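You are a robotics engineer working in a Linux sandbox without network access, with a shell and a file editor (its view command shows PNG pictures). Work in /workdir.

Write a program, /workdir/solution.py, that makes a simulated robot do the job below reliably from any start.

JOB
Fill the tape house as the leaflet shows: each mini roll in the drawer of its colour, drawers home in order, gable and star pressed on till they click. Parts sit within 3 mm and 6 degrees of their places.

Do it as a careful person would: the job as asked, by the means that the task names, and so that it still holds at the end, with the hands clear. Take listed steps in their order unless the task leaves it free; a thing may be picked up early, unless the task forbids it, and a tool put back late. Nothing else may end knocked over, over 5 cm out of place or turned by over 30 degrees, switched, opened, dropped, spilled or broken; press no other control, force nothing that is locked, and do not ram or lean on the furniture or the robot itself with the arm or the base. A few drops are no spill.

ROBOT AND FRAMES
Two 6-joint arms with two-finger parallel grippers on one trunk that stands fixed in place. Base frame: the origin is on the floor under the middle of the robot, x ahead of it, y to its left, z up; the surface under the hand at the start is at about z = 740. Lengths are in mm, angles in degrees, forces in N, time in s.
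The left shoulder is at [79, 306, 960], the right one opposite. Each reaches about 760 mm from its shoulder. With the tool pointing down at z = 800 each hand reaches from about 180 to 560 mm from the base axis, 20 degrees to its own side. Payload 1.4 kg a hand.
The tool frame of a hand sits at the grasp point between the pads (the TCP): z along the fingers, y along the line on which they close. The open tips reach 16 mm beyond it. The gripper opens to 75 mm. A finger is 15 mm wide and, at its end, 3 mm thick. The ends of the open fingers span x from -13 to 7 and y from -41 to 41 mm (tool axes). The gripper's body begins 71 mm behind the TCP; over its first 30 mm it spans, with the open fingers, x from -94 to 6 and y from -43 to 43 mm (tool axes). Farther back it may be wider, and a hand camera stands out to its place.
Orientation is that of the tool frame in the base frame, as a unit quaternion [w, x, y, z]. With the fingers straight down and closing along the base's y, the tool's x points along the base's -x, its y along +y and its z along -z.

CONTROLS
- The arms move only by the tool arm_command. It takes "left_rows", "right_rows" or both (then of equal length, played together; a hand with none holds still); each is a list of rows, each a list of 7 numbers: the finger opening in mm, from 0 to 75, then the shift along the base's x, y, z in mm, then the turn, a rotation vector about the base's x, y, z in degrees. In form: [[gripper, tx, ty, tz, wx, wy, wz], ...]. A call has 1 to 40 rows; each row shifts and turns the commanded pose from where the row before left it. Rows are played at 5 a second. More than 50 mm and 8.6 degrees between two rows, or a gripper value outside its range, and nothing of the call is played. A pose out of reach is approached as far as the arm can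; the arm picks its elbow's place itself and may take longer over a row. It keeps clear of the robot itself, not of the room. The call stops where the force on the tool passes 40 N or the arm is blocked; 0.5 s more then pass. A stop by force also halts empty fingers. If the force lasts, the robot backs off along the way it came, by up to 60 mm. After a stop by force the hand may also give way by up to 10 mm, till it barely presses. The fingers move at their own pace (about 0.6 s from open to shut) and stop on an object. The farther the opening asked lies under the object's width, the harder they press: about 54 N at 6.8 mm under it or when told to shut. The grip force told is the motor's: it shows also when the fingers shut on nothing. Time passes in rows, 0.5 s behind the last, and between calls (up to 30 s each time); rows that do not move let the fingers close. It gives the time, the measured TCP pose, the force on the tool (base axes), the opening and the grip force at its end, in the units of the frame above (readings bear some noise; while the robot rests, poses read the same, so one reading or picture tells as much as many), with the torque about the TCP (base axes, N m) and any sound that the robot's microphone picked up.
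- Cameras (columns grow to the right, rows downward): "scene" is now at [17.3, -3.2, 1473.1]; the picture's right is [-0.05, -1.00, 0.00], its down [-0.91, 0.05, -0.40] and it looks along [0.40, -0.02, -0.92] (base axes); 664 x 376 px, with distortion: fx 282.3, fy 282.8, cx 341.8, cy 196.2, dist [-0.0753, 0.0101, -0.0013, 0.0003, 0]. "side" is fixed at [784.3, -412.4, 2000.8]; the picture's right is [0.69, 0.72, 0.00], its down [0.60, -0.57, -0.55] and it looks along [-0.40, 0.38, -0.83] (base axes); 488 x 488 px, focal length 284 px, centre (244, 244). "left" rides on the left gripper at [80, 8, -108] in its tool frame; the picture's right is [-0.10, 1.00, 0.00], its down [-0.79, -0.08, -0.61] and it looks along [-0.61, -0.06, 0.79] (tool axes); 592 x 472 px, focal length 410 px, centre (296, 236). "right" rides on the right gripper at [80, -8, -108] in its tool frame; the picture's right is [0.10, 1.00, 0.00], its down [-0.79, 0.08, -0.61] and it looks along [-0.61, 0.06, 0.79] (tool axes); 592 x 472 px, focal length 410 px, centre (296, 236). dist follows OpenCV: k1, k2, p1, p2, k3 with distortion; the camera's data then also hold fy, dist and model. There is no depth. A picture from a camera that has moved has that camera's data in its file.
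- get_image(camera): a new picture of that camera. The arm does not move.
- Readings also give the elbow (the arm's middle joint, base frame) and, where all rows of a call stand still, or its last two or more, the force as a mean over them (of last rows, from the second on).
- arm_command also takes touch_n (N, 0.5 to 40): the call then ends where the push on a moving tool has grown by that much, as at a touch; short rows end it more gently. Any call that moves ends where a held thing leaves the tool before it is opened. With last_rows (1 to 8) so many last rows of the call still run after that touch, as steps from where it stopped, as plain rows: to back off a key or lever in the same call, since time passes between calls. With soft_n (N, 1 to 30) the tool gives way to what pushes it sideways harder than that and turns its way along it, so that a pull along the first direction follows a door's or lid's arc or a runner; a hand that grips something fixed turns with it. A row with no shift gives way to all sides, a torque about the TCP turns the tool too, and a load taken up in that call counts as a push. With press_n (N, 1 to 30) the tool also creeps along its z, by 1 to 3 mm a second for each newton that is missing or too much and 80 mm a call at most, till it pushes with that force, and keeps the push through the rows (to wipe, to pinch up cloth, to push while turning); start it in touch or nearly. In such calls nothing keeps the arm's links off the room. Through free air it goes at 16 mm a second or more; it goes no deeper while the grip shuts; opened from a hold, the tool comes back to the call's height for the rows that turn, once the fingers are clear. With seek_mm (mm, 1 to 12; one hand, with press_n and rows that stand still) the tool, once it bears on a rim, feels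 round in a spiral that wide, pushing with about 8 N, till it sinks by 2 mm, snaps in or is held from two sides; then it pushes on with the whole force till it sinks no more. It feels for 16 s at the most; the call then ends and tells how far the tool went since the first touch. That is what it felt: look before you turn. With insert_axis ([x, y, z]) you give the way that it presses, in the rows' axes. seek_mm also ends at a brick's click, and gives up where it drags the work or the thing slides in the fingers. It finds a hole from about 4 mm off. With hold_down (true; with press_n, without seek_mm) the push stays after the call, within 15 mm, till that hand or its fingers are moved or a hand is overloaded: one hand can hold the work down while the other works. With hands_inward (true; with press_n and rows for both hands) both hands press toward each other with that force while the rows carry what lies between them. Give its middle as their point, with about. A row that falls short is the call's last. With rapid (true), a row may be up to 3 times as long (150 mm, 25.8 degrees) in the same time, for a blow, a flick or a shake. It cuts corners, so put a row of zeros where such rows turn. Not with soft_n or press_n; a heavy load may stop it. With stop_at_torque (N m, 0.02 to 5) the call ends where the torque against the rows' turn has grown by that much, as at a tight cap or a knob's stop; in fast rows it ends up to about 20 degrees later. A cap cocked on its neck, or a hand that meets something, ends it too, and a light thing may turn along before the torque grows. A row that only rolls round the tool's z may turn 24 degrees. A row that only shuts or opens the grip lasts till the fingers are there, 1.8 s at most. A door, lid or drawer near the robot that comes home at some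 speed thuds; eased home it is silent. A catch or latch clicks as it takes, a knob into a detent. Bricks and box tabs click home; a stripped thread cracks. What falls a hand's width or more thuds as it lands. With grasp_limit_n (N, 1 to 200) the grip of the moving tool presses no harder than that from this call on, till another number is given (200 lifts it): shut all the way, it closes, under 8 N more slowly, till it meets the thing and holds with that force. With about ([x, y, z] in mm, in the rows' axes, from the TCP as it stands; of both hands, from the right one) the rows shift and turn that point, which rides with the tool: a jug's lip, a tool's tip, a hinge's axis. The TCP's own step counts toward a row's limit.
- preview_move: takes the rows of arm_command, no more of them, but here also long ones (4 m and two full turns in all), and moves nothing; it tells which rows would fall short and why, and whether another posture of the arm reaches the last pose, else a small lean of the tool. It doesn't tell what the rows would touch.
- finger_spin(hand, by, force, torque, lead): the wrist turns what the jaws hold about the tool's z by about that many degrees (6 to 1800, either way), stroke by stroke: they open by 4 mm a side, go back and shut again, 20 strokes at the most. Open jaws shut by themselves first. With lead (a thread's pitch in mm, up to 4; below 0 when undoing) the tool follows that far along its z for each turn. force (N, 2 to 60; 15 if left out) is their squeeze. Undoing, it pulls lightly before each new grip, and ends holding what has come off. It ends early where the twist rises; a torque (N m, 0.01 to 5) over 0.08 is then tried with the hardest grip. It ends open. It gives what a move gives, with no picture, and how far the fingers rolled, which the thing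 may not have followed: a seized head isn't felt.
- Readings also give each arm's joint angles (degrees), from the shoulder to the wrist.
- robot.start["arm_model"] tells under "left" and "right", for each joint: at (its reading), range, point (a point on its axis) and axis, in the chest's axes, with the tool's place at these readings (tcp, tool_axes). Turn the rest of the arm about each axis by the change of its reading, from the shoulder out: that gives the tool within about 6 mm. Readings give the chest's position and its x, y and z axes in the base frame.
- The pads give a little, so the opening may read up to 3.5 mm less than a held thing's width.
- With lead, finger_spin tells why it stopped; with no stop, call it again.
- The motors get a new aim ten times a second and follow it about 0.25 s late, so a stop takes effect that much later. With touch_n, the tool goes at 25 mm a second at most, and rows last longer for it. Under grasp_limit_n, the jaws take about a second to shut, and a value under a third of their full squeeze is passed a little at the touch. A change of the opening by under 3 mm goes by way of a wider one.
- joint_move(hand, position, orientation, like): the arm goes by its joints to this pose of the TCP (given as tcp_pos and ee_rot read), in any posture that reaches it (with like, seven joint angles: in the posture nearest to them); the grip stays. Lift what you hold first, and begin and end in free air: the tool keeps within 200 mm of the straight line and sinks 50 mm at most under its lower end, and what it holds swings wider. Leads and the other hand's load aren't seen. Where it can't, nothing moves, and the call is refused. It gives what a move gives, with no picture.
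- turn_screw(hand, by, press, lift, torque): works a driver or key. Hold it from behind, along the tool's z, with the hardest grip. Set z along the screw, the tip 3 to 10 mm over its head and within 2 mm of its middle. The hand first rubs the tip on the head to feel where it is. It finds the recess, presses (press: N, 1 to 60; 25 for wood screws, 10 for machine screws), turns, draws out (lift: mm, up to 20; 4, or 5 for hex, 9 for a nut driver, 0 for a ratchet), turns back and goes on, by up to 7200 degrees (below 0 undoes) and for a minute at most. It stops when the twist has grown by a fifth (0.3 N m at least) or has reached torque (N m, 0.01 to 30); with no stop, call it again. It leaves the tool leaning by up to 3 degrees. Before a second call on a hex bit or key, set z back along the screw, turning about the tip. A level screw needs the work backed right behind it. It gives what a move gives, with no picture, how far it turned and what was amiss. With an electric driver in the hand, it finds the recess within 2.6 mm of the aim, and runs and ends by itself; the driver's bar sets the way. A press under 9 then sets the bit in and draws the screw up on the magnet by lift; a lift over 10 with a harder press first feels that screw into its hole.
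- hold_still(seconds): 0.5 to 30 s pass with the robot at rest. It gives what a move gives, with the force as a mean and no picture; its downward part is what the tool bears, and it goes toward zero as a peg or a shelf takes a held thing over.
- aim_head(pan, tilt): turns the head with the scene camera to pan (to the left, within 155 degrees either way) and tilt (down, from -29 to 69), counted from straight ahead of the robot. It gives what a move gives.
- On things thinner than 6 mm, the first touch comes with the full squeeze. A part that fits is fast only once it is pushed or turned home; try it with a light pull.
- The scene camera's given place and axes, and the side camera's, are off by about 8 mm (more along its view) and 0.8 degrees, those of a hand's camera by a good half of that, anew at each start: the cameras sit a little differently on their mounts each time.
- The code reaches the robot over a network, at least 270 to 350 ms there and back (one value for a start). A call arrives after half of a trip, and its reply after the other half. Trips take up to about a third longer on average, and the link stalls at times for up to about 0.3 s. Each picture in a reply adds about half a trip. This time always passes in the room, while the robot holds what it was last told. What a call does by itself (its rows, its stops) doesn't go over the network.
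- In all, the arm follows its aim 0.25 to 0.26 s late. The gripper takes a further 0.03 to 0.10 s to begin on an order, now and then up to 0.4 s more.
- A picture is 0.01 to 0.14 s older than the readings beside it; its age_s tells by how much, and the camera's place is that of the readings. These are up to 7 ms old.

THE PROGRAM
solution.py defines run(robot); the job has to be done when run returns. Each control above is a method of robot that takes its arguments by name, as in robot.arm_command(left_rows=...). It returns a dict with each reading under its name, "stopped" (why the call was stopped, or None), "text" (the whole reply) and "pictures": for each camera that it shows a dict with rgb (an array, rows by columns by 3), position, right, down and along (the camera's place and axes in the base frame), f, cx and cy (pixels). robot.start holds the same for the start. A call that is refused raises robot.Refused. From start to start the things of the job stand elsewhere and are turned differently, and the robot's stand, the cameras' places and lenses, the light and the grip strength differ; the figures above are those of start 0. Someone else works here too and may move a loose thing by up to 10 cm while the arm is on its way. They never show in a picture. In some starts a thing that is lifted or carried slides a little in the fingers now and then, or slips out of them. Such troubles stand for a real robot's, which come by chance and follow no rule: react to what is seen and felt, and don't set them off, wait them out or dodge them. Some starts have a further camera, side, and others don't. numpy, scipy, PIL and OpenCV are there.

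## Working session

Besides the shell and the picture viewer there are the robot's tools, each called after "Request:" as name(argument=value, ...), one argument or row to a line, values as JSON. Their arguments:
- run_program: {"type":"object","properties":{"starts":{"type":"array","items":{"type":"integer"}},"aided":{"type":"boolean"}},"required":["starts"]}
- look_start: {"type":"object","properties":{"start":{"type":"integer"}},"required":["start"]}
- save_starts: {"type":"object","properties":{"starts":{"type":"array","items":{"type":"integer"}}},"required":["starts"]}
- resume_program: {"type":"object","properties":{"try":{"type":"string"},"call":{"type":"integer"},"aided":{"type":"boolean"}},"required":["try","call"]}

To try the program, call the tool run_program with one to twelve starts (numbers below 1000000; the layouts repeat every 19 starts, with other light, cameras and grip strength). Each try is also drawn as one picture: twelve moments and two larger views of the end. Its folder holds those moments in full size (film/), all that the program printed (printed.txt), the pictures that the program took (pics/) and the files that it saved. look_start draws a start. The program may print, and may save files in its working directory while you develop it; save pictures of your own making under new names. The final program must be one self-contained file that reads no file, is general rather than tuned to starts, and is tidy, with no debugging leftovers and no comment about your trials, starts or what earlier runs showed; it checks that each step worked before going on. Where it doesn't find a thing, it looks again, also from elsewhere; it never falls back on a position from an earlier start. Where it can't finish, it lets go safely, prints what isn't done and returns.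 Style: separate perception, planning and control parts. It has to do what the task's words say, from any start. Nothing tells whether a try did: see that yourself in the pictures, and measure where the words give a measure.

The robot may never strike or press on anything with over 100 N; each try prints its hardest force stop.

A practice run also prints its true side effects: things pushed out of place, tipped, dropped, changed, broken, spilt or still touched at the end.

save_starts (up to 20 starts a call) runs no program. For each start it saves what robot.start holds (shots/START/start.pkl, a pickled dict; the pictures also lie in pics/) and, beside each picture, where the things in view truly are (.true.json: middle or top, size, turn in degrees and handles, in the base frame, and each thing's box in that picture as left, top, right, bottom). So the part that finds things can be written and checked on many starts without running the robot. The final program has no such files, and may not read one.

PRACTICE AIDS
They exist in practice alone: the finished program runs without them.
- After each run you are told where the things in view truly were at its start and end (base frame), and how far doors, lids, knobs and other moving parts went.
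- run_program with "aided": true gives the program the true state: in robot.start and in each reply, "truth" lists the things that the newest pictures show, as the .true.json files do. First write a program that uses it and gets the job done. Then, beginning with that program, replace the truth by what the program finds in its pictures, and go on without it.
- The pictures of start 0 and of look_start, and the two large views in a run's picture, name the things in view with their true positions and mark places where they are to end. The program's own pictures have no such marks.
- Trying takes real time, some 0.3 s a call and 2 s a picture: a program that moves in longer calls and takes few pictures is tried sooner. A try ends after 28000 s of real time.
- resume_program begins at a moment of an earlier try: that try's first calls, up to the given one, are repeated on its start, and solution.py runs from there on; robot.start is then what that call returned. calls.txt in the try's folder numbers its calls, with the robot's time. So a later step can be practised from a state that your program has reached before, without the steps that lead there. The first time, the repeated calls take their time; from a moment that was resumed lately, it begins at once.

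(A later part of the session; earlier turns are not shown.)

```bash
cd /workdir/dev; cat src/66_* src/70_*
```

```text
# =============================================================================
# Planning: the steps of the job
# =============================================================================

WORK_ZONE = Shape([box((-205, 95), (-150, 150), (0, 30))], 50.0)
WORK_PLACE = upright(440.0, 20.0, TABLE, 0.0)


def astray(places):
    """How far poses of the house are from those at which both arms can work on it."""
    middles = (places @ shift(42.0))[..., :2, 3] - (WORK_PLACE @ shift(42.0))[:2, 3]
    return np.linalg.norm(middles * (1.0, 0.7), axis=-1) + 2.0 * np.abs(yaw_of(places))


def displacement(shape, places, home):
    """How far the corners of a shape are from where they would be at its home, at the most."""
    corners = box(*shape.bulk.bounds.T)
    return np.linalg.norm(carry(places, corners) - carry(home, corners), axis=-1).max(axis=-1)


def handy(world, house, thing):
    """Whether a small part could be taken with the house at its work place."""
    grasps = GRASPS[thing.shape]
    for arm in world.arms:
        space = Space(world, arm, ignore=world.family(house))
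        space.obstacles += [(HOUSE, shift(x) @ WORK_PLACE) for x in (0, 25)] * bool(thing.pose[0, 3] > 560)
        if np.isfinite(landing_costs(space, thing.pose @ np.array([grasp.seat for grasp in grasps]), grasps)).any():
            return True
    return False


def plan_house_slide(world, house):
    """A slide that brings the house nearer to its work place, or else one after which it can be gripped."""
    holds = list(itertools.product(world.arms, GRASPS[HOUSE]))
    choices = shoves(world, house, WORK_PLACE)
    return (plan_slide(world, house, [choice for choice in choices if choice[0].width], astray, 12.0)
            or plan_slide(world, house, choices, lambda places: awkwardness(places, holds), 3.0))


def plan_fetching(world, thing, ignore=()):
    """A way to draw a small part nearer with the fingers' very tips."""
    choices = list((core_hooks if thing.shape is ROLL else wall_pinches)(thing, outward(world, thing)))
    return (plan_slide(world, thing, choices, lambda places: remoteness(world, places), 10.0, ignore)
            or plan_slide(world, thing, choices, lambda places: remoteness(world, places, 0.0), 20.0, ignore))


def plan_way(world, thing):
    """A large thing that bars the way to a small part, and the zone that it has to leave; or None."""
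    movable = [other for other in world.things if other.shape in (HOUSE, HOLDER, BLOCK)]
    for ignore in (*([other] for other in movable), movable):
        ignored = [member for other in ignore for member in world.family(other)]
        moves = [Move(cost, arm, grasp, thing.pose) for arm in world.arms
                 for cost, grasp in takeable(world, arm, thing.pose, GRASPS[thing.shape], ignored)]
        move = min(moves, key=lambda move: move.cost, default=None) or plan_fetching(world, thing, ignore)
        if move:
            way = swept(world, thing, move, 100.0)
            return max(ignore, key=lambda other: intrusion([way], other.shape, other.pose[None])[0]), way
    return None


def plan_clearing(world, thing, shunned):
    """A way to lift a small part to a free place outside the shunned shapes."""
    return plan_carry(world, thing, *free_places(world, thing, shunned))


def plan_setting_down(world, arm):
    """A place for what an arm holds, or None: a free one for a small part, and else the stand that it came from."""
    stands = [thing.pose @ seat for stand, part, seat in STANDS.values() if part is arm.load.shape
              for thing in world.of(stand)]
    goals, costs = (stands[0] @ turn("z", (0.0, 180.0)), 0.0) if stands else free_places(world, arm.load, [])
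    costs = costs + landing_costs(Space(world, arm, ignore=world.family(arm.load)), goals @ inverse(arm.load.place),
                                  [arm.grasp] * len(goals))
    return goals[costs.argmin()] if np.isfinite(costs).any() else None


def insertion_cost(world, arm, house, drawer):
    cubby, side = CUBBIES[drawer.name], arm.chain.side
    stages = np.array([entering(cubby, side, *stage) for stage in (BEFORE_CUBBY, *sum(glides(cubby), ()))])
    pushes = cubby @ shift(np.array([5.0, -45.0])) @ PUSHING_SEAT
    tools = house.pose @ np.vstack([stages @ STOWING_GRASP.seat, pushes, [cubby @ CHECKING_SEATS[side]]])
    room = Space(world, arm, ignore=world.family(house) + world.family(drawer)).room(tools, 60.0).min()
    return strain(arm, tools).max() + 3.0 * max(0.0, 8.0 - room) if room > 2.0 else np.inf


def plan_stowing(world, house, drawer):
    """The cost and the arm for taking a drawer into its cubby."""
    options = [(cost + insertion_cost(world, arm, house, drawer), arm) for arm in world.arms
               for cost, _ in takeable(world, arm, drawer.pose, [STOWING_GRASP], world.family(drawer))]
    return min(options, key=lambda option: option[0], default=(np.inf, None))


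def at_station(house, drawer):
    return (np.abs((inverse(house.pose) @ drawer.pose)[:2, 3] - (-105, 0)) < (30, 70)).all()


def plan_station(world, house, drawer):
    """A way to set a drawer down before the house, ready to be put in, or else turned toward that."""
    x, y, yaw = grid((-80, -92, -105, -120), (-60, 0, 60), np.arange(-180, 180, 15))
    goals = house.pose @ upright(x, y, 0, yaw)
    others = placed(thing for thing in world.things if thing.root is not drawer)
    free = room_among(others, carry(goals, DRAWER.skin)) > 12
    taking = np.min([landing_costs(Space(world, arm, world.family(drawer)), goals @ STOWING_GRASP.seat,
                                   [STOWING_GRASP] * len(goals)) for arm in world.arms], axis=0)
    costs = np.minimum(2.0 * taking, 100.0) + np.abs(yaw) + np.abs(y) / 10 + (x + 120) / 3
    return plan_carry(world, drawer, goals[free], costs[free])


def plan_drop(world, roll, drawer):
    """A way to carry a roll to just above a drawer's rim."""
    goals = drawer.pose @ OVER_RIM @ turn("z", np.arange(-180.0, 180.0, 20.0))
    return plan_carry(world, roll, goals, np.zeros(len(goals)), [g for g in GRASPS[ROLL] if g.cost <= tilt_cost(30)])


def off_aim(roll):
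    return (roll.place - ROLL_AIM)[:2, 3]


def centred(roll, allowed):
    """Whether a roll will end near its drawer's middle, whether it creeps more or less than it usually does."""
    x, y = off_aim(roll)
    return not roll.missed and math.hypot(abs(x) + 1.2, y) < allowed


def plan_centring(world, roll):
    """An arm and two poses in the drawer's frame: with a fingertip in a roll's core, and with the roll drawn to its aim."""
    drawer, way = roll.bearer, -np.r_[off_aim(roll) + (0.01, 0.0), 0.0]
    way /= np.linalg.norm(way)
    tips = turn("z", np.arange(0.0, 360.0, 15.0)) @ dipped(pointing(0.0, 28.0), 19.5, 4.5)[0]
    seats, options = shift(*roll.place[:2, 3]) @ tips, []
    for arm in world.arms:
        space = Space(world, arm, ignore=world.family(drawer))
        costs = landing_costs(space, drawer.pose @ seats, [Grasp(seat, 0.0, 20.0) for seat in seats])
        costs += np.abs(arm.solve(drawer.pose @ seats) - arm.joints).max(axis=1) / 3
        options.append((costs.min(), arm, costs.argmin()))
    cost, arm, best = min(options, key=lambda option: option[0])
    sunk = carry(tips[best], HOOK_POINTS)
    sunk = sunk[sunk[:, 2] < 19.5] * (1, 1, 0)
    free = (np.sqrt(CORE ** 2 - (sunk ** 2).sum(axis=1) + (sunk @ way) ** 2) - sunk @ way).min()
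    return (arm, seats[best], ROLL_AIM @ pose(free * way) @ tips[best]) if np.isfinite(cost) else None


def mounting_seats(part):
    """Where a gable or a star may sit on its bearer; the star may face either way."""
    return np.array([GABLE_SEAT] if part.shape is GABLE else [STAR_SEAT, STAR_SEAT @ turn("z", 180.0)])


def plan_mounting(world, part, bearer):
    goals = bearer.pose @ mounting_seats(part)
    return plan_carry(world, part, goals, np.zeros(len(goals)))


def plan_offering(world, part, bearer):
    """A slide of the stand after which its part is easier to take with a grasp that can also mount it."""
    stand, holds = part.bearer, []
    for arm, goal in itertools.product(world.arms, bearer.pose @ mounting_seats(part)):
        holds += [(arm, grasp._replace(seat=part.place @ grasp.seat, cost=cost))
                  for cost, grasp in takeable(world, arm, goal, GRASPS[part.shape], [part])]

    def score(places):
        return awkwardness(places, holds) + displacement(stand.shape, places, stand.pose) / 20

    return plan_slide(world, stand, shoves(world, stand, stand.pose), score, 3.0) if holds else None


def plan_making_room(world, house, part, bearer):
    """A slide of the house to where it does not bar the way to a part that is to be mounted on it."""
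    goals, costs = shift(*grid((0, -25, -50), (0, -40, 40, -80, 80, 115))) @ house.pose, []
    for goal in goals:
        with house.supposed(goal):
            move = plan_mounting(world, part, bearer)
        costs.append(move.cost + gap(goal, house.pose) / 10 if move else 500.0)

    def score(places):
        return np.array(costs)[gap(places[:, None], goals).argmin(axis=1)]

    return plan_slide(world, house, [(grasp, goals) for grasp in GRASPS[HOUSE]], score, 20.0)


def out_of_place(places, home):
    """How far poses are from a home, as a share of what may pass."""
    return np.maximum(gap(places, home) / 28.0, np.abs(wrap(yaw_of(places) - yaw_of(home))) / 16.0)


def plan_return(world, stand, home):
    """A slide of a stand to its home, or to where a square push takes it there."""
    def score(places):
        x, y = (inverse(home) @ places)[:, :2, 3].T
        return np.maximum(x, -0.3 * x) + np.abs(y) + 2.0 * np.abs(wrap(yaw_of(places) - yaw_of(home)))

    return plan_slide(world, stand, shoves(world, stand, home), score, 4.0)


def plan_witness(world, arm, target, other, busy):
    """A tool pose from which an arm sees a target from its front, clear of the other arm at some poses; or None."""
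    yaws, tilts, ways = grid(np.arange(-90.0, 91.0, 15.0), (30.0, 40.0, 50.0), np.arange(220.0, 350.0, 25.0))
    spots = carry(arm.mount, np.c_[np.zeros(len(ways)), -0.2 * ways, ways])
    tools = target @ pointing(yaws, tilts) @ shift(*-spots.T)
    space = Space(world, arm)
    space.obstacles += [part for tool in busy for part in arm_parts(other, tool, other.opening)]
    costs = strain(arm, tools) + np.abs(yaws + 35.0 * arm.chain.side) / 2 + np.abs(tilts - 42) / 2 + ways / 3
    costs[space.room(tools, MAX_OPENING) < 26] = np.inf
    return tools[costs.argmin()] if np.isfinite(costs).any() else None
# =============================================================================
# Control: moving a soft arm with friction in its joints
# =============================================================================

class Trouble(Exception):
    """A step did not go as planned."""


class NoWay(Trouble):
    """No clear way was found; nothing has moved."""


def required(plan, what):
    if plan is None:
        raise Trouble(f"there is no way to {what}")
    return plan


class Arm(ArmModel):
    """Moves one arm. Each joint is aimed ahead of its path by what its friction holds it back."""

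    DRAG = np.array([0.26, 0.21, 0.42, 0.41, 0.34, 0.39]) + ArmModel.BACKLASH
    DRAG_BY_LOAD = np.array([0.0, 0.07, 0.0, 0.0, 0.0, 0.0])
    SAG = np.array([0.0, 0.0, 0.14, 0.06, 0.0, 0.0])
    SCATTER = np.array([0.09, 0.2, 0.3, 0.24, 0.14, 0.13])
    STIFFNESS = np.radians([80.0, 80.0, 80.0, 15.0, 10.0, 10.0])  # N m for each degree

    def __init__(self, robot, name, world):
        super().__init__(name, np.round(robot.start["chest position"]), world.estimate)
        self.robot, self.world = robot, world
        self.clicked = False
        self.take(robot.start)
        self.aim = self.joints
        self.tool_from_camera = inverse(camera_of(robot.start["pictures"][name])) @ self.chain.tool(self.joints)
        self.aim_error = Estimate()
        self.aim_error.add(np.zeros(6), floating(0.7, 0.1))
        self.grip = MAX_OPENING
        self.load = self.grasp = None
        self.mishaps = []  # Tool poses at which something has failed.
        world.arms.append(self)

    def take(self, reply):
        joints = np.delete(reply[f"{self.name}_joint angles"], 2)
        self.read(self.chain.sharpen(joints, reply[f"{self.name}_tcp_pos"]), reply[f"{self.name}_gripper_width"])
        self.clicked |= "snap" in reply.get("heard", "")

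    def play(self, aims, grip=None, **options):
        """Plays joint aims, one to a row, with one opening or one for each, and returns the reply."""
        grips = np.broadcast_to(self.grip if grip is None else grip, len(aims)).tolist()
        self.grip = grips[-1]
        targets = self.chain.tool(np.vstack([self.aim, aims]))
        rows = []
        for before, after, opening in zip(targets, targets[1:], grips):
            step = np.r_[after[:3, 3] - before[:3, 3], turn_vector(after[:3, :3] @ before[:3, :3].T)]
            parts = math.ceil(max(np.linalg.norm(step[:3]) / 49.5, np.linalg.norm(step[3:]) / 8.5, 1))
            rows += [[float(opening), *(step / parts).tolist()]] * parts
        for first in range(0, len(rows), 40):
            try:
                reply = self.robot.arm_command(**{f"{self.name}_rows": rows[first:first + 40]}, **options)
            except self.robot.Refused as refusal:
                raise Trouble(f"a move of the {self.name} arm was refused: {refusal}") from refusal
            for arm in self.world.arms:
                arm.take(reply)
            if reply["stopped"] or "out of reach" in reply["text"]:
                self.aim = self.joints
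                self.aim_error.loosen(np.arange(6), floating(5.0, 0.8))
                self.mishaps.append(self.frames(aims[-1])[-1])
                raise Trouble(f"the {self.name} arm stopped: {reply['stopped'] or 'out of reach'}")
        self.aim = aims[-1]
        return reply

    def paced(self, tools, speed):
        """The joint angles along a path of tool poses, one for each row, eased in and out."""
        joints = self.solve(tools)
        if slack(joints + (0, 0, 6, 0, 0, 0)).min() < -6.0:
            raise NoWay("a pose is out of reach")
        joints = unstretched(joints)
        ways = np.linalg.norm(np.diff(tools[:, :3, 3], axis=0), axis=1)
        turns = np.linalg.norm(turn_vector(tools[1:, :3, :3] @ tools[:-1, :3, :3].swapaxes(1, 2)), axis=1)
        swings = np.abs(np.diff(joints, axis=0)).max(axis=1)
        slowing = (speed / (35.0 + 7.0 * (joints[1:, 2] - 21.0))).clip(1)  # A stretched arm sways.
        progress = np.r_[0.0, np.cumsum(slowing * np.maximum(ways, 5.5 * np.maximum(turns, swings)) + 1e-6)]
        ease = 2 + (speed > 100)
        rows = np.arange(math.ceil(5 * progress[-1] / speed) + ease - 1)
        steps = np.minimum(np.minimum(rows + 1, len(rows) - rows), ease)
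        marks = np.cumsum(np.r_[steps, np.zeros(3 * (joints[-1, 2] < 40))]) / steps.sum() * progress[-1]
        return np.stack([np.interp(marks, progress, column) for column in joints.T], axis=1)

    @property
    def angles(self):
        """The joints' readings without their backlash."""
        return self.joints - self.BACKLASH * self.heading

    def led(self, path):
        """The aims that draw the joints along a path. A joint with no way to go keeps its aim."""
        aims, last = [self.aim], self.angles
        for joints, load in zip(path, self.chain.loads(path)):
            moving = np.abs(joints - last) > 0.03
            lead = (self.DRAG + self.DRAG_BY_LOAD * np.abs(load)) * np.sign(joints - last) - self.SAG
            aims.append(np.where(moving, joints + lead, aims[-1]))
            last = np.where(moving, joints, last)
        return np.array(aims[1:])

    def nudge(self, goal, spot, lever):
        """A small correction by as few joints as will do, as each one that moves comes to rest a little off.

        What counts is the place of a spot in the tool's frame, and the turn at a lever's length.
        """
        centred = step_map(pose(-carry(self.pose, spot)))
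        weights = np.repeat([1.0, np.radians(lever)], 3)
        rates = weights[:, None] * (centred @ self.chain.twists(self.frames(self.joints)))
        miss = weights * (centred @ step_map(self.pose) @ to_step(inverse(self.pose) @ goal))
        options = []
        for chosen in itertools.product((0, 1), repeat=6):
            step = np.linalg.lstsq(rates * chosen, miss, rcond=0.02)[0]
            scatter = (rates * chosen * self.SCATTER) ** 2
            options.append((((rates @ step - miss) ** 2).sum() + scatter.sum() + 0.02 * step @ step, step))
        step = min(options[1:], key=lambda option: option[0])[1]
        self.move(unstretched(self.angles + np.outer((0.5, 1.0, 1.0), step)))

    def follow(self, tools, speed=200.0, grip=None, **options):
        return self.move(self.paced(tools, speed), grip, **options)

    def move(self, path, grip=None, touching=False, **options):
        before = self.aim
        reply = self.play(self.led(path), grip, **options)
        if touching:
            self.aim_error.loosen(np.arange(6), floating(1.5, 0.5))
        else:
            self.check_aim(path[-1], self.aim != before)
        return reply

    def check_aim(self, goal, moved):
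        """Rows are relative, so the robot's aim is known only from where free moves come to rest."""
        frames = self.chain.frames(self.aim)
        rates = np.linalg.solve(self.chain.twists(frames), step_map(pose(frames[-1][:3, 3])))
        rates[:, 3:] = rates[:, 3:] @ frames[-1][:3, :3]
        self.aim_error.absorb(rates[moved], (self.angles - goal)[moved], np.diag((1.5 * self.SCATTER[moved]) ** 2))
        self.aim = self.aim + rates @ self.aim_error.mean
        self.aim_error.loosen(np.arange(6), floating(0.12, 0.04))
        self.aim_error.mean[:] = 0.0

    def levers(self, spot):
        """The torque (N m) on each joint for a newton along each axis at a spot."""
        return np.degrees(step_map(pose(-spot)) @ self.chain.twists(self.frames(self.joints)))[:3] / 1000

    def press(self, tool, spot, force):
        """Bears down on a spot with the tool at a pose, and lets up. Each joint is aimed past it by what it gives."""
        levers = -self.levers(spot)[2]
        lead = force * levers / self.STIFFNESS + self.DRAG * np.tanh(levers / 0.03)
        self.aim_error.loosen(np.arange(6), floating(1.5, 0.5))
        return self.play(self.solve(tool) + np.outer((0.1, 0.25, 0.45, 0.65, 0.85, 1, 1, 1, 0.6, 0.2, 0.05), lead))

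    def wipe(self, tool, spot, force):
        """Slides to a pose, bearing down lightly on a spot."""
        levers, way = self.levers(spot), self.solve(tool) - self.angles
        heading = (levers @ way)[:2] / np.linalg.norm((levers @ way)[:2])
        down, along = -force * levers[2] / self.STIFFNESS, 0.5 * force * heading @ levers[:2] / self.STIFFNESS
        self.aim_error.loosen(np.arange(6), floating(0.5, 0.2))
        return self.play(self.angles - self.SAG + down + np.outer(np.arange(8) / 7, way)
                         + np.outer((0, 0.5, 1, 1, 1, 1, 1, 1), along + self.DRAG * np.tanh(way / 0.08)))

    def straight(self, *goals, speed=80.0, **options):
        corners = [self.pose, *goals]
        return self.follow(np.concatenate([between(a, b, 6) for a, b in zip(corners, goals)]), speed, **options)

    @property
    def other(self):
        return next(arm for arm in self.world.arms if arm is not self)

    def travel(self, goal, grip=None, speed=200.0, alone=True):
        """Moves clear of all things. Where there is little room, the fingers open only at the goal."""
        if alone:
            self.other.park()
        space, widest = Space(self.world, self, with_other_hand=True), max(grip or 0.0, self.opening)
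        for opening, room in ((widest, 12.0), (self.opening, 12.0), (self.opening, 4.0)):
            tools = route(space, self.pose, goal, opening, room)
            if tools is not None:
                self.follow(tools, speed, grip if opening == widest else None)
                return opening == widest or self.set_grip(grip)
        self.mishaps.append(goal)
        raise NoWay(f"the {self.name} arm finds no clear way")

    def set_grip(self, grip, **options):
        return self.play([self.aim], grip, **options)

    def picture(self):
        """Takes a picture with the hand's camera, once the arm has come to rest."""
        for _ in range(5):
            before = self.pose
            reply = self.robot.get_image(camera=self.name)
            data = reply["pictures"][self.name]
            self.clicked |= "snap" in reply.get("heard", "")
            self.read(self.chain.solve(camera_of(data) @ self.tool_from_camera), self.opening)
            if np.linalg.norm((self.pose - before)[:3, 3]) < 3.5:
                break
            self.take(self.robot.hold_still(seconds=1.5))
        return Picture(data)

    def look(self, *wanted):
        return self.world.observe(self, self.picture(), wanted)

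    def park(self):
        rest = upright(*self.chain.shoulder[:2], 1010.0, 12.0 * self.chain.side) @ shift(190.0) @ FINGERS_DOWN
        if np.abs(self.solve(rest) - self.joints).max() > 8:
            self.travel(rest, alone=False)
```

```bash
cd /workdir/dev; cat src/75_* src/80_*
```

```text
# =============================================================================
# Control: taking, carrying and sliding things, guided by the hand's camera
# =============================================================================

def misfit(a, b, lever=40.0):
    """How far apart two poses are, with their turn counted at a lever's length."""
    step = to_step(inverse(a) @ b)
    return np.linalg.norm(np.r_[step[:3], lever * np.radians(step[3:])])


def watch(arm, *things, witness=None):
    """Takes a picture in which the things have to show, and a second one if they do not. A witness looks too."""
    for _ in range(2):
        unseen = things
        for viewer in filter(None, (arm, witness)):
            viewer.look()
            unseen = [thing for thing in unseen if not arm.world.shows(thing)]
        if not unseen:
            return
        for thing in unseen:
            thing.loosen(thing.play)
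    lost = unseen[0] if unseen[0].shape is ROLL or isinstance(unseen[0].root, Arm) else unseen[0].root
    lost.missed += LOST
    raise Trouble(f"the {unseen[0]} does not show where it should")


def settle(arm, goal, things, tolerance, tries=3, lever=15.0, witness=None):
    """Looks and corrects till the tool is at a goal, which is a function of the estimate."""
    planned = goal()
    for left in range(tries, -1, -1):
        watch(arm, *things, witness=witness)
        if misfit(planned, goal()) > 25:
            raise Trouble(f"the {things[0]} has moved")
        spot = arm.load.place if arm.load else shift(z=10.0)
        miss = misfit(arm.pose @ spot, goal() @ spot, lever)
        if miss < tolerance * (1 + (tries - left) / 9) or not left:
            return miss
        if miss > 6.0:
            arm.straight(goal(), speed=30.0)
        else:
            arm.nudge(goal(), spot[:3, 3], lever)


def reach(arm, thing, grasp):
    """Brings the hand down to a grasp."""
    def tool(height=0.0):
        return shift(z=height) @ thing.pose @ grasp.landing

    arm.travel(tool(grasp.lift), grip=grasp.opening)
    try:
        settle(arm, lambda: tool(grasp.lift), [thing], 5.0 if grasp.width > 10 else 1.5)
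    except Trouble:
        arm.mishaps.append(tool())
        raise
    thing.root.first_pose = thing.root.home
    arm.straight(tool(), speed=45.0)
    try:
        if grasp.width and not Space(arm.world, arm, [thing]).blind(arm.pose[None])[0]:
            settle(arm, tool, [thing], 2.0, tries=1)
    except Trouble:
        rise(arm, grasp.lift)
        raise


def clasp(arm, thing, grasp):
    """Shuts the fingers on a thing, which lines it up between the pads."""
    along_pads = to_step(inverse(arm.pose) @ thing.pose @ grasp.landing) * (1, 0, 1, 0, 1, 0)
    if grasp.pull:
        drawn = thing.pose @ shift(-grasp.pull) @ inverse(thing.pose) @ arm.pose
        arm.set_grip(45.0, grasp_limit_n=25.0)
        arm.move(arm.solve(between(arm.pose, drawn, 7)[1:]), np.linspace(41.0, 17.0, 7), touching=True)
    arm.set_grip(0.0, grasp_limit_n=25.0 if thing.shape in SMALL else 50.0)
    if not max(0.7, grasp.width - 5.0) < arm.opening < grasp.width + 2.5:
        arm.set_grip(grasp.opening)
        arm.mishaps.append(arm.pose)
        thing.root.missed = LOST
        raise Trouble(f"the fingers did not close on the {thing} as they should")
    closing = np.abs(grasp.seat[:3, 1])
    play = np.r_[3.0 - 2.6 * closing, 0.7 + 3.0 * closing]
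    thing.put(arm, from_step(along_pads) @ inverse(grasp.seat), play / 3, play)
    arm.load, arm.grasp = thing, grasp


def release(arm, opening):
    """Opens the fingers, and returns the pose in which they leave their load."""
    place = arm.load.pose
    arm.set_grip(min(MAX_OPENING, opening))
    arm.load.put_on_table(place, sliding(2.0, 2.0))
    arm.load = None
    return place


def check_load(arm):
    """Shuts the fingers once more, and notes if their load has slipped out."""
    arm.set_grip(0.0)
    if arm.opening < arm.grasp.width - 6.0:
        arm.load.put_on_table(arm.load.pose, sliding(30.0, 30.0))
        arm.load.missed, arm.load = LOST, None


def rise(arm, height, speed=60.0):
    arm.straight(shift(z=height) @ arm.pose, speed=speed)


def pick(arm, thing, grasp, height=12.0):
    reach(arm, thing, grasp)
    clasp(arm, thing, grasp)
    rise(arm, height, speed=40.0)
    if not Space(arm.world, arm).blind(arm.pose[None])[0]:
        watch(arm, thing)


def set_down(arm, goal):
    """Carries the load to a pose on the table, and lets it go there."""
    thing, grasp = arm.load, arm.grasp
    arm.travel(shift(z=13.0) @ goal @ inverse(thing.place))
    arm.look()
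    arm.straight(shift(z=-0.5) @ goal @ inverse(thing.place), speed=30.0, touching=True)
    release(arm, grasp.opening)
    rise(arm, grasp.lift)
    watch(arm, thing)


def lay_down(arm):
    """Lowers the load straight down to the table, and lets it go."""
    height = skin_of([arm.load], np.eye(4))[:, 2].min() - TABLE
    with contextlib.suppress(Trouble):
        arm.straight(shift(z=-height) @ arm.pose, speed=20.0, touching=True)
    release(arm, arm.grasp.opening)
    rise(arm, arm.grasp.lift)


def carry_out(thing, move):
    pick(move.arm, thing, move.grasp)
    set_down(move.arm, move.goal)


def slide(thing, move):
    """Slides a thing over the table, in a grip or before the shut fingers."""
    arm, grasp = move.arm, move.grasp
    reach(arm, thing, grasp)
    _, tools = course(thing, move)
    if grasp.width:
        clasp(arm, thing, grasp)
        try:
            arm.follow(shift(z=3.0 * (thing.shape in SMALL)) @ tools, speed=70.0, touching=True)
        finally:
            release(arm, grasp.opening)
        thing.loosen(sliding(4.0, 8.0) * (thing.shape in SMALL))
    else:
        thing.put_on_table(move.goal, sliding(20.0, 15.0))
        thing.missed = LOST
        climb = 3.0 * (thing.shape is ROLL) * np.linspace(0, 1, len(tools)) ** 0.5  # Bearing down would upend a roll.
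        arm.follow(shift(z=climb) @ tools, speed=40.0, touching=True)
    rise(arm, grasp.lift)
    if grasp.width:
        watch(arm, thing)
    else:
        arm.look()
        find(arm.world, thing)


# =============================================================================
# Control: rolls into drawers, drawers into cubbies
# =============================================================================

def leave_in(drawer, roll):
    """Notes that a roll has been left at its aim in a drawer, where it has yet to be seen."""
    roll.put(drawer, ROLL_AIM @ ROLL_SEAT, IN_DRAWER, IN_DRAWER)
    roll.missed = LOST
    drawer.loosen(sliding(0.5, 0.5))


def drop_in(arm, drawer, yaw):
    """Lets the held roll go at a drawer's rim, turned by a yaw in the drawer's frame. Lower, it could tip the drawer."""
    roll = arm.load

    def tool(height):
        return shift(z=height) @ drawer.pose @ OVER_RIM @ turn("z", yaw) @ inverse(roll.place)

    arm.travel(tool(12.0))
    watch(arm, drawer, roll)
    arm.straight(tool(0.0), speed=25.0)
    if settle(arm, lambda: tool(0.0), [drawer, roll], 1.15, tries=9, lever=8.0) > 3.0:
        raise Trouble(f"the {roll} does not come over its drawer")
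    release(arm, 50.0)
    leave_in(drawer, roll)
    rise(arm, 10.0)
    with contextlib.suppress(Trouble):  # A roll that does not show may lean on the rim. Centring lays it flat.
        watch(arm, drawer, roll)


def centre(arm, roll, seat, drawn):
    """Draws a roll to its aim with a fingertip in its core."""
    drawer = roll.bearer

    def tool(height):
        return shift(z=height) @ drawer.pose @ seat

    arm.travel(tool(18.0), grip=0.0)
    settle(arm, lambda: tool(18.0), [drawer], 3.5, lever=0.0)
    arm.straight(tool(0.0), speed=25.0)
    settle(arm, lambda: tool(0.0), [drawer], 1.5, tries=2, lever=0.0)
    leave_in(drawer, roll)
    arm.nudge(drawer.pose @ drawn, np.array([0.0, 0.0, 14.0]), 5.0)
    arm.straight(tool(24.0), speed=40.0)
    watch(arm, drawer, roll)


class Entry:
    """Leads a held drawer into its cubby: one corner first, then along the wall and the floor that it meets.

    The house slides at a light touch, so the drawer is not pushed on before it is seen to be in line. The wall is the
    one on the arm's own side; bearing on the other one would cant the soft wrist.
    """

    def __init__(self, arm, house):
        self.arm, self.house, self.side = arm, house, arm.chain.side
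        self.drawer, self.cubby = arm.load, CUBBIES[arm.load.name]

    def tool(self, stage):
        return self.house.pose @ entering(self.cubby, self.side, *stage) @ inverse(self.drawer.place)

    def corner(self):
        """The leading corner's depth in the cubby, and the room at the cubby's mouth from the wall and the floor."""
        place = inverse(self.house.pose @ self.cubby) @ self.drawer.pose
        corner = carry(place, (24, 24 * self.side, 0))
        depth = corner[0] + 24.3
        _, y, z = corner - depth * place[:3, 0]
        return depth, (24.75 - self.side * y, z - 0.3)

    def feel(self, *stages):
        self.arm.straight(*map(self.tool, stages), speed=20.0, touching=stages[-1] != NOSED_IN)
        self.house.loosen(sliding(1.0, 0.5))
        watch(self.arm, self.house, self.drawer)
        return self.corner()

    def lodge(self):
        """Puts the corner in, and moves it to the wall before the floor, whose friction would hold it back."""
        depth, rooms = self.feel(NOSED_IN)
        for wall in (-2.0, -3.5, -5.0):
            if depth < 1.0 or min(rooms) < -1.8 or max(rooms) < 1.2:
                break
            depth, rooms = self.feel((NOSED_IN[0], 1.0, wall, 3.0), (NOSED_IN[0], 1.0, wall, wall / 2))
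        return depth > 1.0 and min(rooms) > -1.8 and max(rooms) < 1.6

    def back_out(self):
        self.arm.straight(shift(-max(0.0, 12.0 + self.corner()[0])) @ self.arm.pose, speed=25.0, touching=True)

    def lead_in(self):
        arm, things = self.arm, [self.house, self.drawer]
        settle(arm, lambda: self.tool(BEFORE_CUBBY), things, 5.0)
        for _ in range(4):
            arm.straight(self.tool(POISED), speed=25.0)
            settle(arm, lambda: self.tool(POISED), things, 1.6)
            if self.lodge() and all(self.feel(*stages)[0] > stages[-1][0] - 6.0 for stages in glides(self.cubby)):
                return
            self.back_out()
            watch(arm, *things)
        raise Trouble(f"the {self.drawer} catches on the house")

    def run(self):
        self.arm.travel(self.tool(BEFORE_CUBBY))
        try:
            self.lead_in()
        except Trouble:
            self.back_out()
            raise
        seat = self.cubby @ shift(self.corner()[0] - 48.3, 0.0, 0.5)
        release(self.arm, 60.0)
        self.drawer.put(self.house, seat, IN_CUBBY, IN_CUBBY)


IN_CUBBY = np.array([2.5, 0.5, 0.25, 0.2, 0.3, 1.0])
IN_DRAWER = np.array([2.3, 2.3, 0.3, 0.3, 0.3, 0.0])


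def sticking_out(drawer):
    return -(inverse(CUBBIES[drawer.name]) @ drawer.place)[0, 3]


def push_home(arm, house, drawer):
    """Pushes a drawer's front, to either side of its knob, till it is seen to be flush with the house."""
    cubby = CUBBIES[drawer.name]

    def tool(out):
        return house.pose @ cubby @ shift(-out) @ PUSHING_SEAT

    for past in (4.0, 6.0, 8.0):
        if misfit(arm.pose, tool(sticking_out(drawer))) > 40:
            arm.travel(tool(sticking_out(drawer) + 26.0), grip=PUSHING_OPENING)
        else:
            arm.straight(tool(sticking_out(drawer) + 16.0), speed=50.0)
            arm.set_grip(PUSHING_OPENING)
        watch(arm, house)
        arm.straight(tool(sticking_out(drawer) + 4.0), tool(-past), speed=25.0, touching=True)
        drawer.put(house, cubby @ shift(z=0.5), IN_CUBBY, IN_CUBBY)
        house.loosen(sliding(1.5, 0.7))
        arm.straight(tool(14.0), speed=40.0, touching=True)
        arm.straight(tool(20.0), house.pose @ cubby @ CHECKING_SEATS[arm.chain.side], speed=120.0, grip=70.0)
        watch(arm, house, drawer)
        if sticking_out(drawer) < 1.8:
            return
    raise Trouble(f"the {drawer} does not go home")


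# =============================================================================
# Control: pressing on the gable and the star
# =============================================================================

class Fitting:
    """Sinks a held part's pegs into their holes while the other hand's camera looks on, and presses till it clicks."""

    def __init__(self, arm, bearer, seat):
        self.arm, self.part, self.bearer, self.seat = arm, arm.load, bearer, seat
        self.witness = None
        self.things = [bearer, self.part]
        self.lever = 60.0 if self.part.shape is GABLE else 10.0

    def tool(self, height):
        return self.bearer.pose @ shift(z=height) @ self.seat @ inverse(self.part.place)

    def offset(self):
        return (inverse(self.bearer.pose @ self.seat) @ self.part.pose)[:3, 3]

    def look(self):
        self.bearer.root.loosen(sliding(1.0, 0.5))
        self.part.loosen(self.part.play / 4)
        watch(self.arm, *self.things, witness=self.witness)

    def approach(self):
        arm, other = self.arm, self.arm.other
        arm.travel(self.tool(PEG + 18.0))
        target = pose(carry(self.bearer.pose @ self.seat, (0, 0, 10)))
        view = plan_witness(arm.world, other, target, arm, [self.tool(-10.0), arm.pose])
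        if view is not None:
            with contextlib.suppress(NoWay):
                other.travel(view, grip=MAX_OPENING, alone=False)
                self.witness = other
        settle(arm, lambda: self.tool(PEG + 18.0), self.things, 5.0, witness=self.witness)
        arm.straight(self.tool(PEG + 3.0), speed=25.0)
        if settle(arm, lambda: self.tool(PEG + 3.0), self.things, 2.0, lever=self.lever, witness=self.witness) > 5:
            raise Trouble(f"the {self.part} does not come over its place")

    def wipe(self, count):
        """Slides the part over where its holes seem to be, and each time a little to another side of that."""
        over = self.tool(self.offset()[2])
        toward = (over @ self.part.place - self.part.pose)[:3, 3] + carry(turn("z", 137.5 * count), (0.2 * count, 0, 0))
        beyond = self.part.pose[:3, 3] + toward * (1 + 1.5 / np.linalg.norm(toward))
        self.arm.wipe(pose(beyond - (over @ self.part.place)[:3, 3]) @ over, self.part.pose[:3, 3], 2.0)

    def sink(self):
        forces = [5.0, 10.0, 15.0, 20.0, 28.0]
        self.arm.straight(self.tool(PEG - 5.0), speed=15.0, touching=True)
        for count in range(16):
            if self.arm.clicked:
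                return
            self.look()
            if np.linalg.norm(self.offset()[:2]) > 4.5 and self.offset()[2] < PEG - 2.5 or not forces:
                break
            if self.offset()[2] > PEG - 2.5:
                self.wipe(count)
            else:
                self.arm.press(self.tool(0.0), self.part.pose[:3, 3], forces.pop(0))
        raise Trouble(f"the {self.part} does not click home")

    def run(self):
        arm = self.arm
        self.approach()
        arm.clicked = False
        try:
            self.sink()
        except Trouble:
            if not arm.clicked:
                rise(arm, PEG + 14.0 - self.offset()[2], speed=20.0)
                raise
        release(arm, arm.grasp.opening)
        self.part.put(self.bearer, self.seat, floating(0.5, 0.5), floating(1.0, 1.0))
        rise(arm, arm.grasp.lift)
# =============================================================================
# The job: finding the kit
# =============================================================================

LARGE = ((LEAFLET, LEAFLET), (FULL_HOLDER, HOLDER), (FULL_BLOCK, BLOCK), (HOUSE, HOUSE))


def missing_shapes(world):
    """The shapes of which not all things have been found for certain."""
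    small = [shape for shape in SMALL
             if sum(thing.seen > 1 for colour, thing in world.coloured(shape).items() if colour) < len(COLOURS)]
    return small + [shape for shape, part in LARGE
                    if not any(thing.seen > (shape is not LEAFLET) for thing in world.of(part))]


def first_looks(world, arm):
    """Calibrates an arm's camera, and looks for the table's rim and the leaflet from well above all things."""
    world.calibrate(arm, arm.picture())
    arm.set_grip(0.0)
    picture = arm.picture()
    world.calibrate(arm, picture)
    world.observe(arm, picture, missing_shapes(world))
    side = arm.chain.side
    above = upright(*arm.chain.shoulder[:2], 990.0, -12.0 * side) @ shift(290.0)
    for yaw in (30.0, 50.0):
        if side not in world.rims:
            arm.travel(above @ pointing(side * yaw, 5.0), alone=False)
            arm.look(*missing_shapes(world))
    arm.travel(shift(60.0, -70.0 * side) @ above @ pointing(-8.0 * side, 28.0), alone=False)
    arm.look(*missing_shapes(world))


def spots_near(place, radius):
    return np.linalg.norm(TABLE_SPOTS[:, :2] - place[:2, 3], axis=1) < radius


def look_around(world, weights, wanted):
    """Takes the picture that shows most of the weighted table spots."""
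    weights = weights * (world.inside_rims(TABLE_SPOTS) > 15)
    arm, tool, shown = best_view(world, weights, highest_only=not world.of(LEAFLET))
    world.unseen *= 1 - 0.4 * shown
    with contextlib.suppress(NoWay):
        arm.travel(tool, alone=gap(arm.other.pose, tool) < 330)
        arm.look(*wanted)


def survey(world):
    """Looks over the table until the whole kit is known, and names its parts."""
    for arm in world.arms:
        first_looks(world, arm)
    for count in range(48):
        if not missing_shapes(world):
            break
        unsure = sum(spots_near(thing.pose, 40) for thing in world.things if thing.seen < 2)
        weights = world.unseen / world.unseen.max()
        look_around(world, weights * (1 + 4 * unsure) + 40 * unsure * (count % 3 == 2), missing_shapes(world))
    else:
        raise Trouble("not all parts of the kit can be found")
    kit = {(shape, colour): thing for shape in SMALL for colour, thing in world.coloured(shape).items() if colour}
    for shape in (HOUSE, HOLDER, BLOCK, LEAFLET):
        kit[shape] = max(world.of(shape), key=lambda thing: thing.seen)
    kit.update({part.shape: part for stand in (HOLDER, BLOCK) for part in world.borne_by(kit[stand])})
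    for key, thing in kit.items():
        thing.name = thing.colour or NOUNS[key]
    for thing in list(world.things):
        if not thing.name and not thing.bearer:
            world.remove(thing)
    return kit


def find(world, thing):
    """Looks for a thing that has gone missing, from where it was last seen outward."""
    world.unseen[:] = 1.0
    for count in range(14):
        if not thing.missed:
            return
        near = sum(spots_near(thing.pose, radius) for radius in (45, 110, 110 + 25 * count ** 1.5))
        look_around(world, world.unseen * near ** 2, [world.sought_as(thing)])
    if thing.missed:
        raise Trouble(f"the {thing} cannot be found")
```

```bash
cd /workdir/dev; cat src/85_*
```

```text
# =============================================================================
# The job
# =============================================================================

class Job:
    """The steps of the job. Each starts from the things as they are known, so each can be tried again."""

    def __init__(self, robot):
        self.world = World()
        self.arms = [Arm(robot, name, self.world) for name in ("left", "right")]
        self.kit = {}

    @property
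    def house(self):
        return self.kit[HOUSE]

    def find_kit(self):
        self.kit = survey(self.world)
        self.house.first_pose = WORK_PLACE

    def work_zone(self):
        return WORK_ZONE, self.house.pose if astray(self.house.pose) < 30 else WORK_PLACE

    def in_work_zone(self, thing):
        return room_among([self.work_zone()], skin_of([thing], np.eye(4))[None])[0] < 0

    def clear(self, thing, shunned=()):
        carry_out(thing, required(plan_clearing(self.world, thing, [self.work_zone(), *shunned]), f"move the {thing}"))

    def slide(self, thing, move):
        """Slides a thing, or else first lifts what is in its way."""
        for blocker in move.blockers:
            self.clear(blocker, [swept(self.world, thing, move, 40.0)])
        if not move.blockers:
            slide(thing, move)

    def bring_house(self):
        for _ in range(12):
            if astray(self.house.pose) < 22:
                return
            self.slide(self.house, required(plan_house_slide(self.world, self.house), "bring the house within reach"))
        raise Trouble("the house does not come within reach")

    def clear_work_zone(self, but=None):
        for thing in self.world.things:
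            if thing.shape in SMALL and not thing.bearer and thing is not but and self.in_work_zone(thing):
                self.clear(thing)

    def fetch(self, thing):
        """Draws a small part nearer, and slides large things out of its way, till it can be taken."""
        for _ in range(14):
            if graspable(self.world, thing):
                return
            move = plan_fetching(self.world, thing)
            if move:
                self.slide(thing, move)
            else:
                self.make_way(*required(plan_way(self.world, thing), f"get at the {thing}"))
        raise Trouble(f"the {thing} does not come within reach")

    def make_way(self, thing, way):
        home = thing.home
        zones = [way] if thing is self.house else [way, self.work_zone()]

        def score(places):
            return 3.0 * intrusion(zones, thing.shape, places) + 0.2 * displacement(thing.shape, places, home)

        move = plan_slide(self.world, thing, shoves(self.world, thing, home), score, 5.0)
        self.slide(thing, required(move, f"move the {thing} aside"))

    def bring_near(self, thing):
        if not handy(self.world, self.house, thing):
            self.fetch(thing)
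            self.clear(thing)

    def gather(self):
        """Brings near, as far as it can, those small parts that could not be taken with the house at its work place."""
        parts = [thing for thing in self.world.things if thing.shape in SMALL]
        for thing in sorted(parts, key=lambda thing: remoteness(self.world, thing.pose[None])[0]):
            with contextlib.suppress(Trouble):
                self.persist(self.bring_near, thing)

    def fill(self, colour):
        world, roll, drawer = self.world, self.kit[ROLL, colour], self.kit[DRAWER, colour]
        if roll.bearer is drawer:
            return
        self.clear_work_zone(but=drawer)
        self.fetch(roll)
        for _ in range(6):
            ready = plan_stowing(world, self.house, drawer)[0] < 60
            move = ready and plan_drop(world, roll, drawer)
            if move and (move.cost < 60 or at_station(self.house, drawer)):
                yaw = yaw_of(inverse(drawer.pose) @ move.goal)
                pick(move.arm, roll, move.grasp)
                return drop_in(move.arm, drawer, yaw)
            if ready and at_station(self.house, drawer):
                self.clear(roll)
            else:
                self.present(drawer)
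        raise Trouble(f"the {roll} and its drawer do not come together")

    def centre(self, roll):
        for allowed in (2.8, 2.8, 3.0, 3.2):
            if centred(roll, allowed):
                return
            arm, seat, drawn = required(plan_centring(self.world, roll), f"centre the {roll}")
            centre(arm, roll, seat, drawn)

    def present(self, drawer):
        self.fetch(drawer)
        move = plan_station(self.world, self.house, drawer)
        if move:
            carry_out(drawer, move)
        else:
            self.clear(drawer)

    def stow(self, colour):
        world, drawer = self.world, self.kit[DRAWER, colour]
        if drawer.bearer is not self.house:
            self.bring_house()
            self.fill(colour)
            self.centre(self.kit[ROLL, colour])
            for _ in range(3):
                if plan_stowing(world, self.house, drawer)[0] > 60:
                    self.present(drawer)
            _, arm = plan_stowing(world, self.house, drawer)
            pick(required(arm, f"put the {drawer} in"), drawer, STOWING_GRASP)
            Entry(arm, self.house).run()
        arm = min(world.arms, key=lambda one: gap(one.pose, drawer.pose))
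        push_home(arm, self.house, drawer)

    def take_from_stand(self, part, bearer):
        """Picks up the gable or the star with a grasp that can also put it on its bearer."""
        world = self.world
        for _ in range(8):
            move = plan_mounting(world, part, bearer)
            if move and move.cost < 110:
                break
            offering = plan_offering(world, part, bearer)
            making_room = offering or plan_making_room(world, self.house, part, bearer)
            if making_room is None:
                break
            self.slide(part.bearer if offering else self.house, making_room)
        move = required(move, f"take the {part}")
        pick(move.arm, part, move.grasp, PEG + 12.0)

    def mount(self, part_shape, bearer_shape):
        part, bearer = self.kit[part_shape], self.kit[bearer_shape]
        if part.bearer is bearer:
            return
        if part.bearer is None:
            raise Trouble(f"the {part} has fallen")
        if part.bearer not in self.arms:
            self.take_from_stand(part, bearer)
        seats = mounting_seats(part)
        strains = strain(part.bearer, bearer.pose @ seats @ inverse(part.place))
        if not np.isfinite(strains).any():
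            self.bring_house()
        Fitting(part.bearer, bearer, seats[strains.argmin()]).run()

    def put_back(self, shape):
        stand = self.kit[shape]
        for _ in range(8):
            if out_of_place(stand.pose, stand.home) < 1.0:
                return
            self.slide(stand, required(plan_return(self.world, stand, stand.home), f"put the {stand} back"))
        raise Trouble(f"the {stand} does not go back to its place")

    def inspect(self):
        """Looks at the finished house from either side, and pushes home any drawer that has crept out."""
        drawers = [self.kit[DRAWER, colour] for colour in COLOURS]
        parts = [*drawers, self.kit[GABLE], self.kit[STAR]]
        for part in parts:
            part.loosen(part.play)
        for arm in self.arms:
            arm.other.park()
            view = plan_witness(self.world, arm, self.house.pose @ shift(z=95.0), arm.other, [arm.other.pose])
            arm.travel(required(view, "see the house"), grip=MAX_OPENING)
            watch(arm, self.house)
            parts = [part for part in parts if not part.sighting]
        for drawer in drawers:
            if drawer in parts or sticking_out(drawer) > 2.2:
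                self.stow(drawer.name)
        for part in parts:
            if part not in drawers:
                part.missed = LOST
                find(self.world, part)

    def withdraw(self):
        for arm in self.arms:
            arm.park()

    def recover(self):
        """Sets down small parts and finds what is missed, so that any step can begin."""
        for arm in self.arms:
            if arm.load:
                check_load(arm)
            if arm.load and arm.load.shape in SMALL:
                set_down(arm, required(plan_setting_down(self.world, arm), f"set the {arm.load} down"))
        for thing in self.kit.values():
            if thing.missed >= LOST and not thing.bearer and thing.shape in FINDERS and thing.shape is not LEAFLET:
                for roll in self.world.borne_by(thing) * (thing.shape is DRAWER):
                    leave_in(thing, roll)
                find(self.world, thing)
        for roll in self.world.of(ROLL):
            if roll.missed >= LOST and roll.root.shape is DRAWER:
                find(self.world, roll)

    def persist(self, step, *arguments):
        for left in range(TRIES, -1, -1):
            try:
                self.recover()
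                return step(*arguments)
            except Trouble:
                if not left:
                    raise

    def give_up(self):
        """Sets down what the hands hold, and takes them out of the way."""
        for arm in self.arms:
            with contextlib.suppress(Trouble):
                if arm.load:
                    set_down(arm, required(plan_setting_down(self.world, arm), f"set the {arm.load} down"))
            with contextlib.suppress(Trouble):
                if arm.load:
                    lay_down(arm)
                arm.park()

    def run(self):
        steps = {"finding the kit": [self.find_kit], "gathering the far parts": [self.gather],
                 **{f"the {colour} roll and drawer": [self.stow, colour] for colour in COLOURS},
                 "the gable": [self.mount, GABLE, HOUSE], "putting the gable's rest back": [self.put_back, HOLDER],
                 "the star": [self.mount, STAR, GABLE], "putting the star's block back": [self.put_back, BLOCK],
                 "the last check": [self.inspect], "taking the hands away": [self.withdraw]}
        try:
            for name in list(steps):
                self.persist(*steps[name])
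                del steps[name]
        except Exception as error:
            print(f"Stopped, as {error}. Not done: {'; '.join(steps)}.")
            self.give_up()
        else:
            print("The tape house is filled, and the gable and the star have clicked home.")


TRIES = 8


def run(robot):
    Job(robot).run()
```

```bash
cd /workdir; ls runs/025_start70 runs/025_start70/pics | head -40; cat runs/025_start70/printed.txt | head -40; cat dev/mont.py; tail -60 solution.py
```

```text
runs/025_start70:
calls.txt
film
film.png
pics
printed.txt
solution.py

runs/025_start70/pics:
290_right.json
290_right.png
293_left.json
293_left.png
295_right.json
295_right.png
297_right.json
297_right.png
299_right.json
299_right.png
301_right.json
301_right.png
303_right.json
303_right.png
305_right.json
305_right.png
307_right.json
307_right.png
309_right.json
309_right.png
312_right.json
312_right.png
314_right.json
314_right.png
316_right.json
316_right.png
318_right.json
318_right.png
319_left.json
319_left.png
[-0.032, 0.016, 0.999, -0.004]
(0, 0, 0) [362.1, 5.5, 793.1] [40.4 54.5 68.5 60.  87.6 42.4] [-1.2, 2.3, 2.8] [('plyw', [476.0, 6.0, 787.0], -93.0), ('mini', [357.0, 16.0, 774.0], -32.0)]
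(5, 0, 0) [362.4, 6.1, 794.2] [40.2 54.8 67.9 60.5 86.9 42.4] [-5.2, -1.5, 2.0] [('plyw', [476.0, 6.0, 787.0], -93.0), ('mini', [357.0, 16.0, 775.0], -32.0)]
(5, 0, 0) [364.9, 5.7, 796.0] [39.8 55.8 65.7 62.4 86.5 42.3] [-5.0, -1.7, 2.8] [('plyw', [476.0, 6.0, 787.0], -93.0), ('mini', [359.0, 16.0, 777.0], -33.0)]
(5, 0, 0) [367.8, 5.0, 797.3] [39.4 56.8 63.7 64.  86.4 42.2] [-5.7, -1.4, 2.3] [('plyw', [477.0, 6.0, 787.0], -92.0), ('mini', [361.0, 15.0, 778.0], -33.0)]
(-20, 0, 0) [366.9, 7.1, 794.5] [39.9 53.6 69.8 57.9 86.8 42.4] [3.8, 3.1, 3.6] [('plyw', [477.0, 6.0, 787.0], -92.0), ('mini', [364.0, 17.0, 776.0], -33.0)]
(0, 0, 12) [360.0, 1.0, 795.6] [39.8 53.6 69.9 60.  86.8 42.7] [2.1, 2.1, -1.2] [('plyw', [477.0, 6.0, 787.0], -92.0), ('mini', [356.0, 10.0, 776.0], -33.0)]
(10, 0, 0) [367.4, 4.2, 802.0] [39.5 54.5 66.6 61.9 86.8 42.6] [-4.6, -2.7, 0.4] [('plyw', [477.0, 6.0, 787.0], -92.0), ('mini', [362.0, 15.0, 783.0], -33.0)]
(5, 0, 0) [372.2, 4.1, 802.3] [39.1 55.4 64.7 63.  86.8 42.3] [-4.3, -1.9, 0.8] [('plyw', [477.0, 6.0, 787.0], -92.0), ('mini', [367.0, 14.0, 783.0], -34.0)]
(5, 0, 0) [376.4, 3.9, 801.1] [38.8 56.5 62.9 63.8 86.9 42. ] [-4.1, -3.2, 0.4] [('plyw', [477.0, 6.0, 787.0], -92.0), ('mini', [371.0, 14.0, 782.0], -33.0)]
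(5, 0, 0) [381.1, 3.3, 801.5] [38.4 57.5 61.  64.8 86.9 41.5] [-5.3, -2.9, 0.9] [('plyw', [477.0, 6.0, 787.0], -92.0), ('mini', [376.0, 13.0, 782.0], -33.0)]
(5, 0, 0) [382.8, 3.6, 803.4] [38.3 58.8 58.3 67.  86.8 41. ] [-5.6, -3.8, 0.0] [('plyw', [477.0, 6.0, 787.0], -92.0), ('mini', [377.0, 13.0, 784.0], -33.0)]
(5, 0, 0) [383.0, 3.2, 805.1] [38.2 60.  55.8 69.2 86.5 40.5] [-7.1, -3.5, 1.9] [('plyw', [477.0, 6.0, 787.0], -92.0), ('mini', [376.0, 12.0, 785.0], -33.0)]
import sys,cv2,numpy as np
# usage: mont.py cols scale rot files...
cols=int(sys.argv[1]);sc=float(sys.argv[2]);r=int(sys.argv[3]);fs=sys.argv[4:]
ims=[]
for f in fs:
    im=cv2.imread(f)
    if r: im=im[::-1,::-1].copy()
    im=cv2.resize(im,None,fx=sc,fy=sc,interpolation=cv2.INTER_CUBIC if sc>1 else cv2.INTER_AREA)
    cv2.putText(im,f.split('/')[-1][:-4],(5,18),0,.6,(0,255,255),2);ims.append(im)
H=max(i.shape[0] for i in ims);W=max(i.shape[1] for i in ims)
ims=[cv2.copyMakeBorder(i,0,H-i.shape[0],0,W-i.shape[1],0) for i in ims]
while len(ims)%cols: ims.append(ims[0]*0)
cv2.imwrite('/workdir/v/a.png',np.vstack([np.hstack(ims[j:j+cols]) for j in range(0,len(ims),cols)]))

    def frames(self, joints, heading=0.0):
        base = self.base
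        frames = [base @ f for f in self.chain.frames(joints + self.bending(joints) - self.BACKLASH * heading)]
        frames[-1] = frames[-1] @ from_step(self.faults[self.WANDER])
        return frames

    def solve(self, tool):
        """The readings at which the tool truly has these poses, backlash aside."""
        true = self.chain.solve(inverse(self.base) @ tool @ inverse(from_step(self.faults[self.WANDER])))
        return true - self.bending(true - self.bending(true))

    @property
    def pose(self):
        state = self.joints.tobytes(), self.faults.tobytes()
        if state != self.known[0]:
            self.known = state, self.frames(self.joints, self.heading)[-1]
        return self.known[1]

    @property
    def mount(self):
        return self.chain.mount @ from_step(self.faults[self.MOUNT])

    @property
    def camera(self):
        return self.pose @ self.mount

    def rates(self):
        """The tool's step about the origin for a unit of each unknown."""
        frames = self.frames(self.joints, self.heading)
        twists = self.chain.twists(frames)
        block = np.hstack([twists, twists * self.chain.loads(self.joints), step_map(pose(self.chain.shoulder)),
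                           np.zeros((6, 6)), step_map(frames[-1])])
        return self.estimate.columns(self.slot, block)

    def mount_rates(self):
        """The same for the camera, as far as it does not move with the tool."""
        return self.estimate.columns(self.slot[self.MOUNT], step_map(self.camera))

    def forget_wander(self):
        """What the model leaves unexplained fades as the arm moves on."""
        kept = 0.9 * math.exp(-self.travelled / 40)
        self.estimate.fade(self.slot[self.WANDER], kept, self.WANDER_SPREAD * math.sqrt(1 - kept ** 2))
        self.travelled = 0.0

def run(robot):
    def show(tag, r):
        T = robot.get_image(camera="right")["truth"]
        print(tag, r["right_tcp_pos"], np.delete(r["right_joint angles"], 2), r["right_ft_force"],
              [(t["name"][:4], t["centre"], t["yaw"]) for t in T if "house" in t["name"] or t["centre"][0] < 420 and abs(t["centre"][1]) < 70 and "roll" in t["name"]])
    def go(d):
        show(d, robot.arm_command(right_rows=[[0, *(np.array(d) / 3).tolist(), 0, 0, 0]] * 3 + [[0] * 7] * 2))
    print(robot.start["right_ee_rot"])
    q = Rotation.from_matrix(pointing(-90.0, 40.0)[:3, :3]).as_quat()
    robot.joint_move(hand="left", position=[420, 190, 930], orientation=[q[3], *q[:3]])
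    robot.arm_command(left_rows=[[75, 0, 0, -15, 0, 0, 0]] * 3)
    robot.get_image(camera="left")
    for d in ((0, 0, 0), (5, 0, 0), (5, 0, 0), (5, 0, 0), (-20, 0, 0), (0, 0, 12), (10, 0, 0), (5, 0, 0), (5, 0, 0), (5, 0, 0), (5, 0, 0), (5, 0, 0)):
        go(d)
    robot.get_image(camera="left")
```

```bash
cd /workdir; python3 dev/mont.py 2 1.3 1 runs/025_start70/pics/293_left.png runs/025_start70/pics/319_left.png
```

```text
(no output)
```

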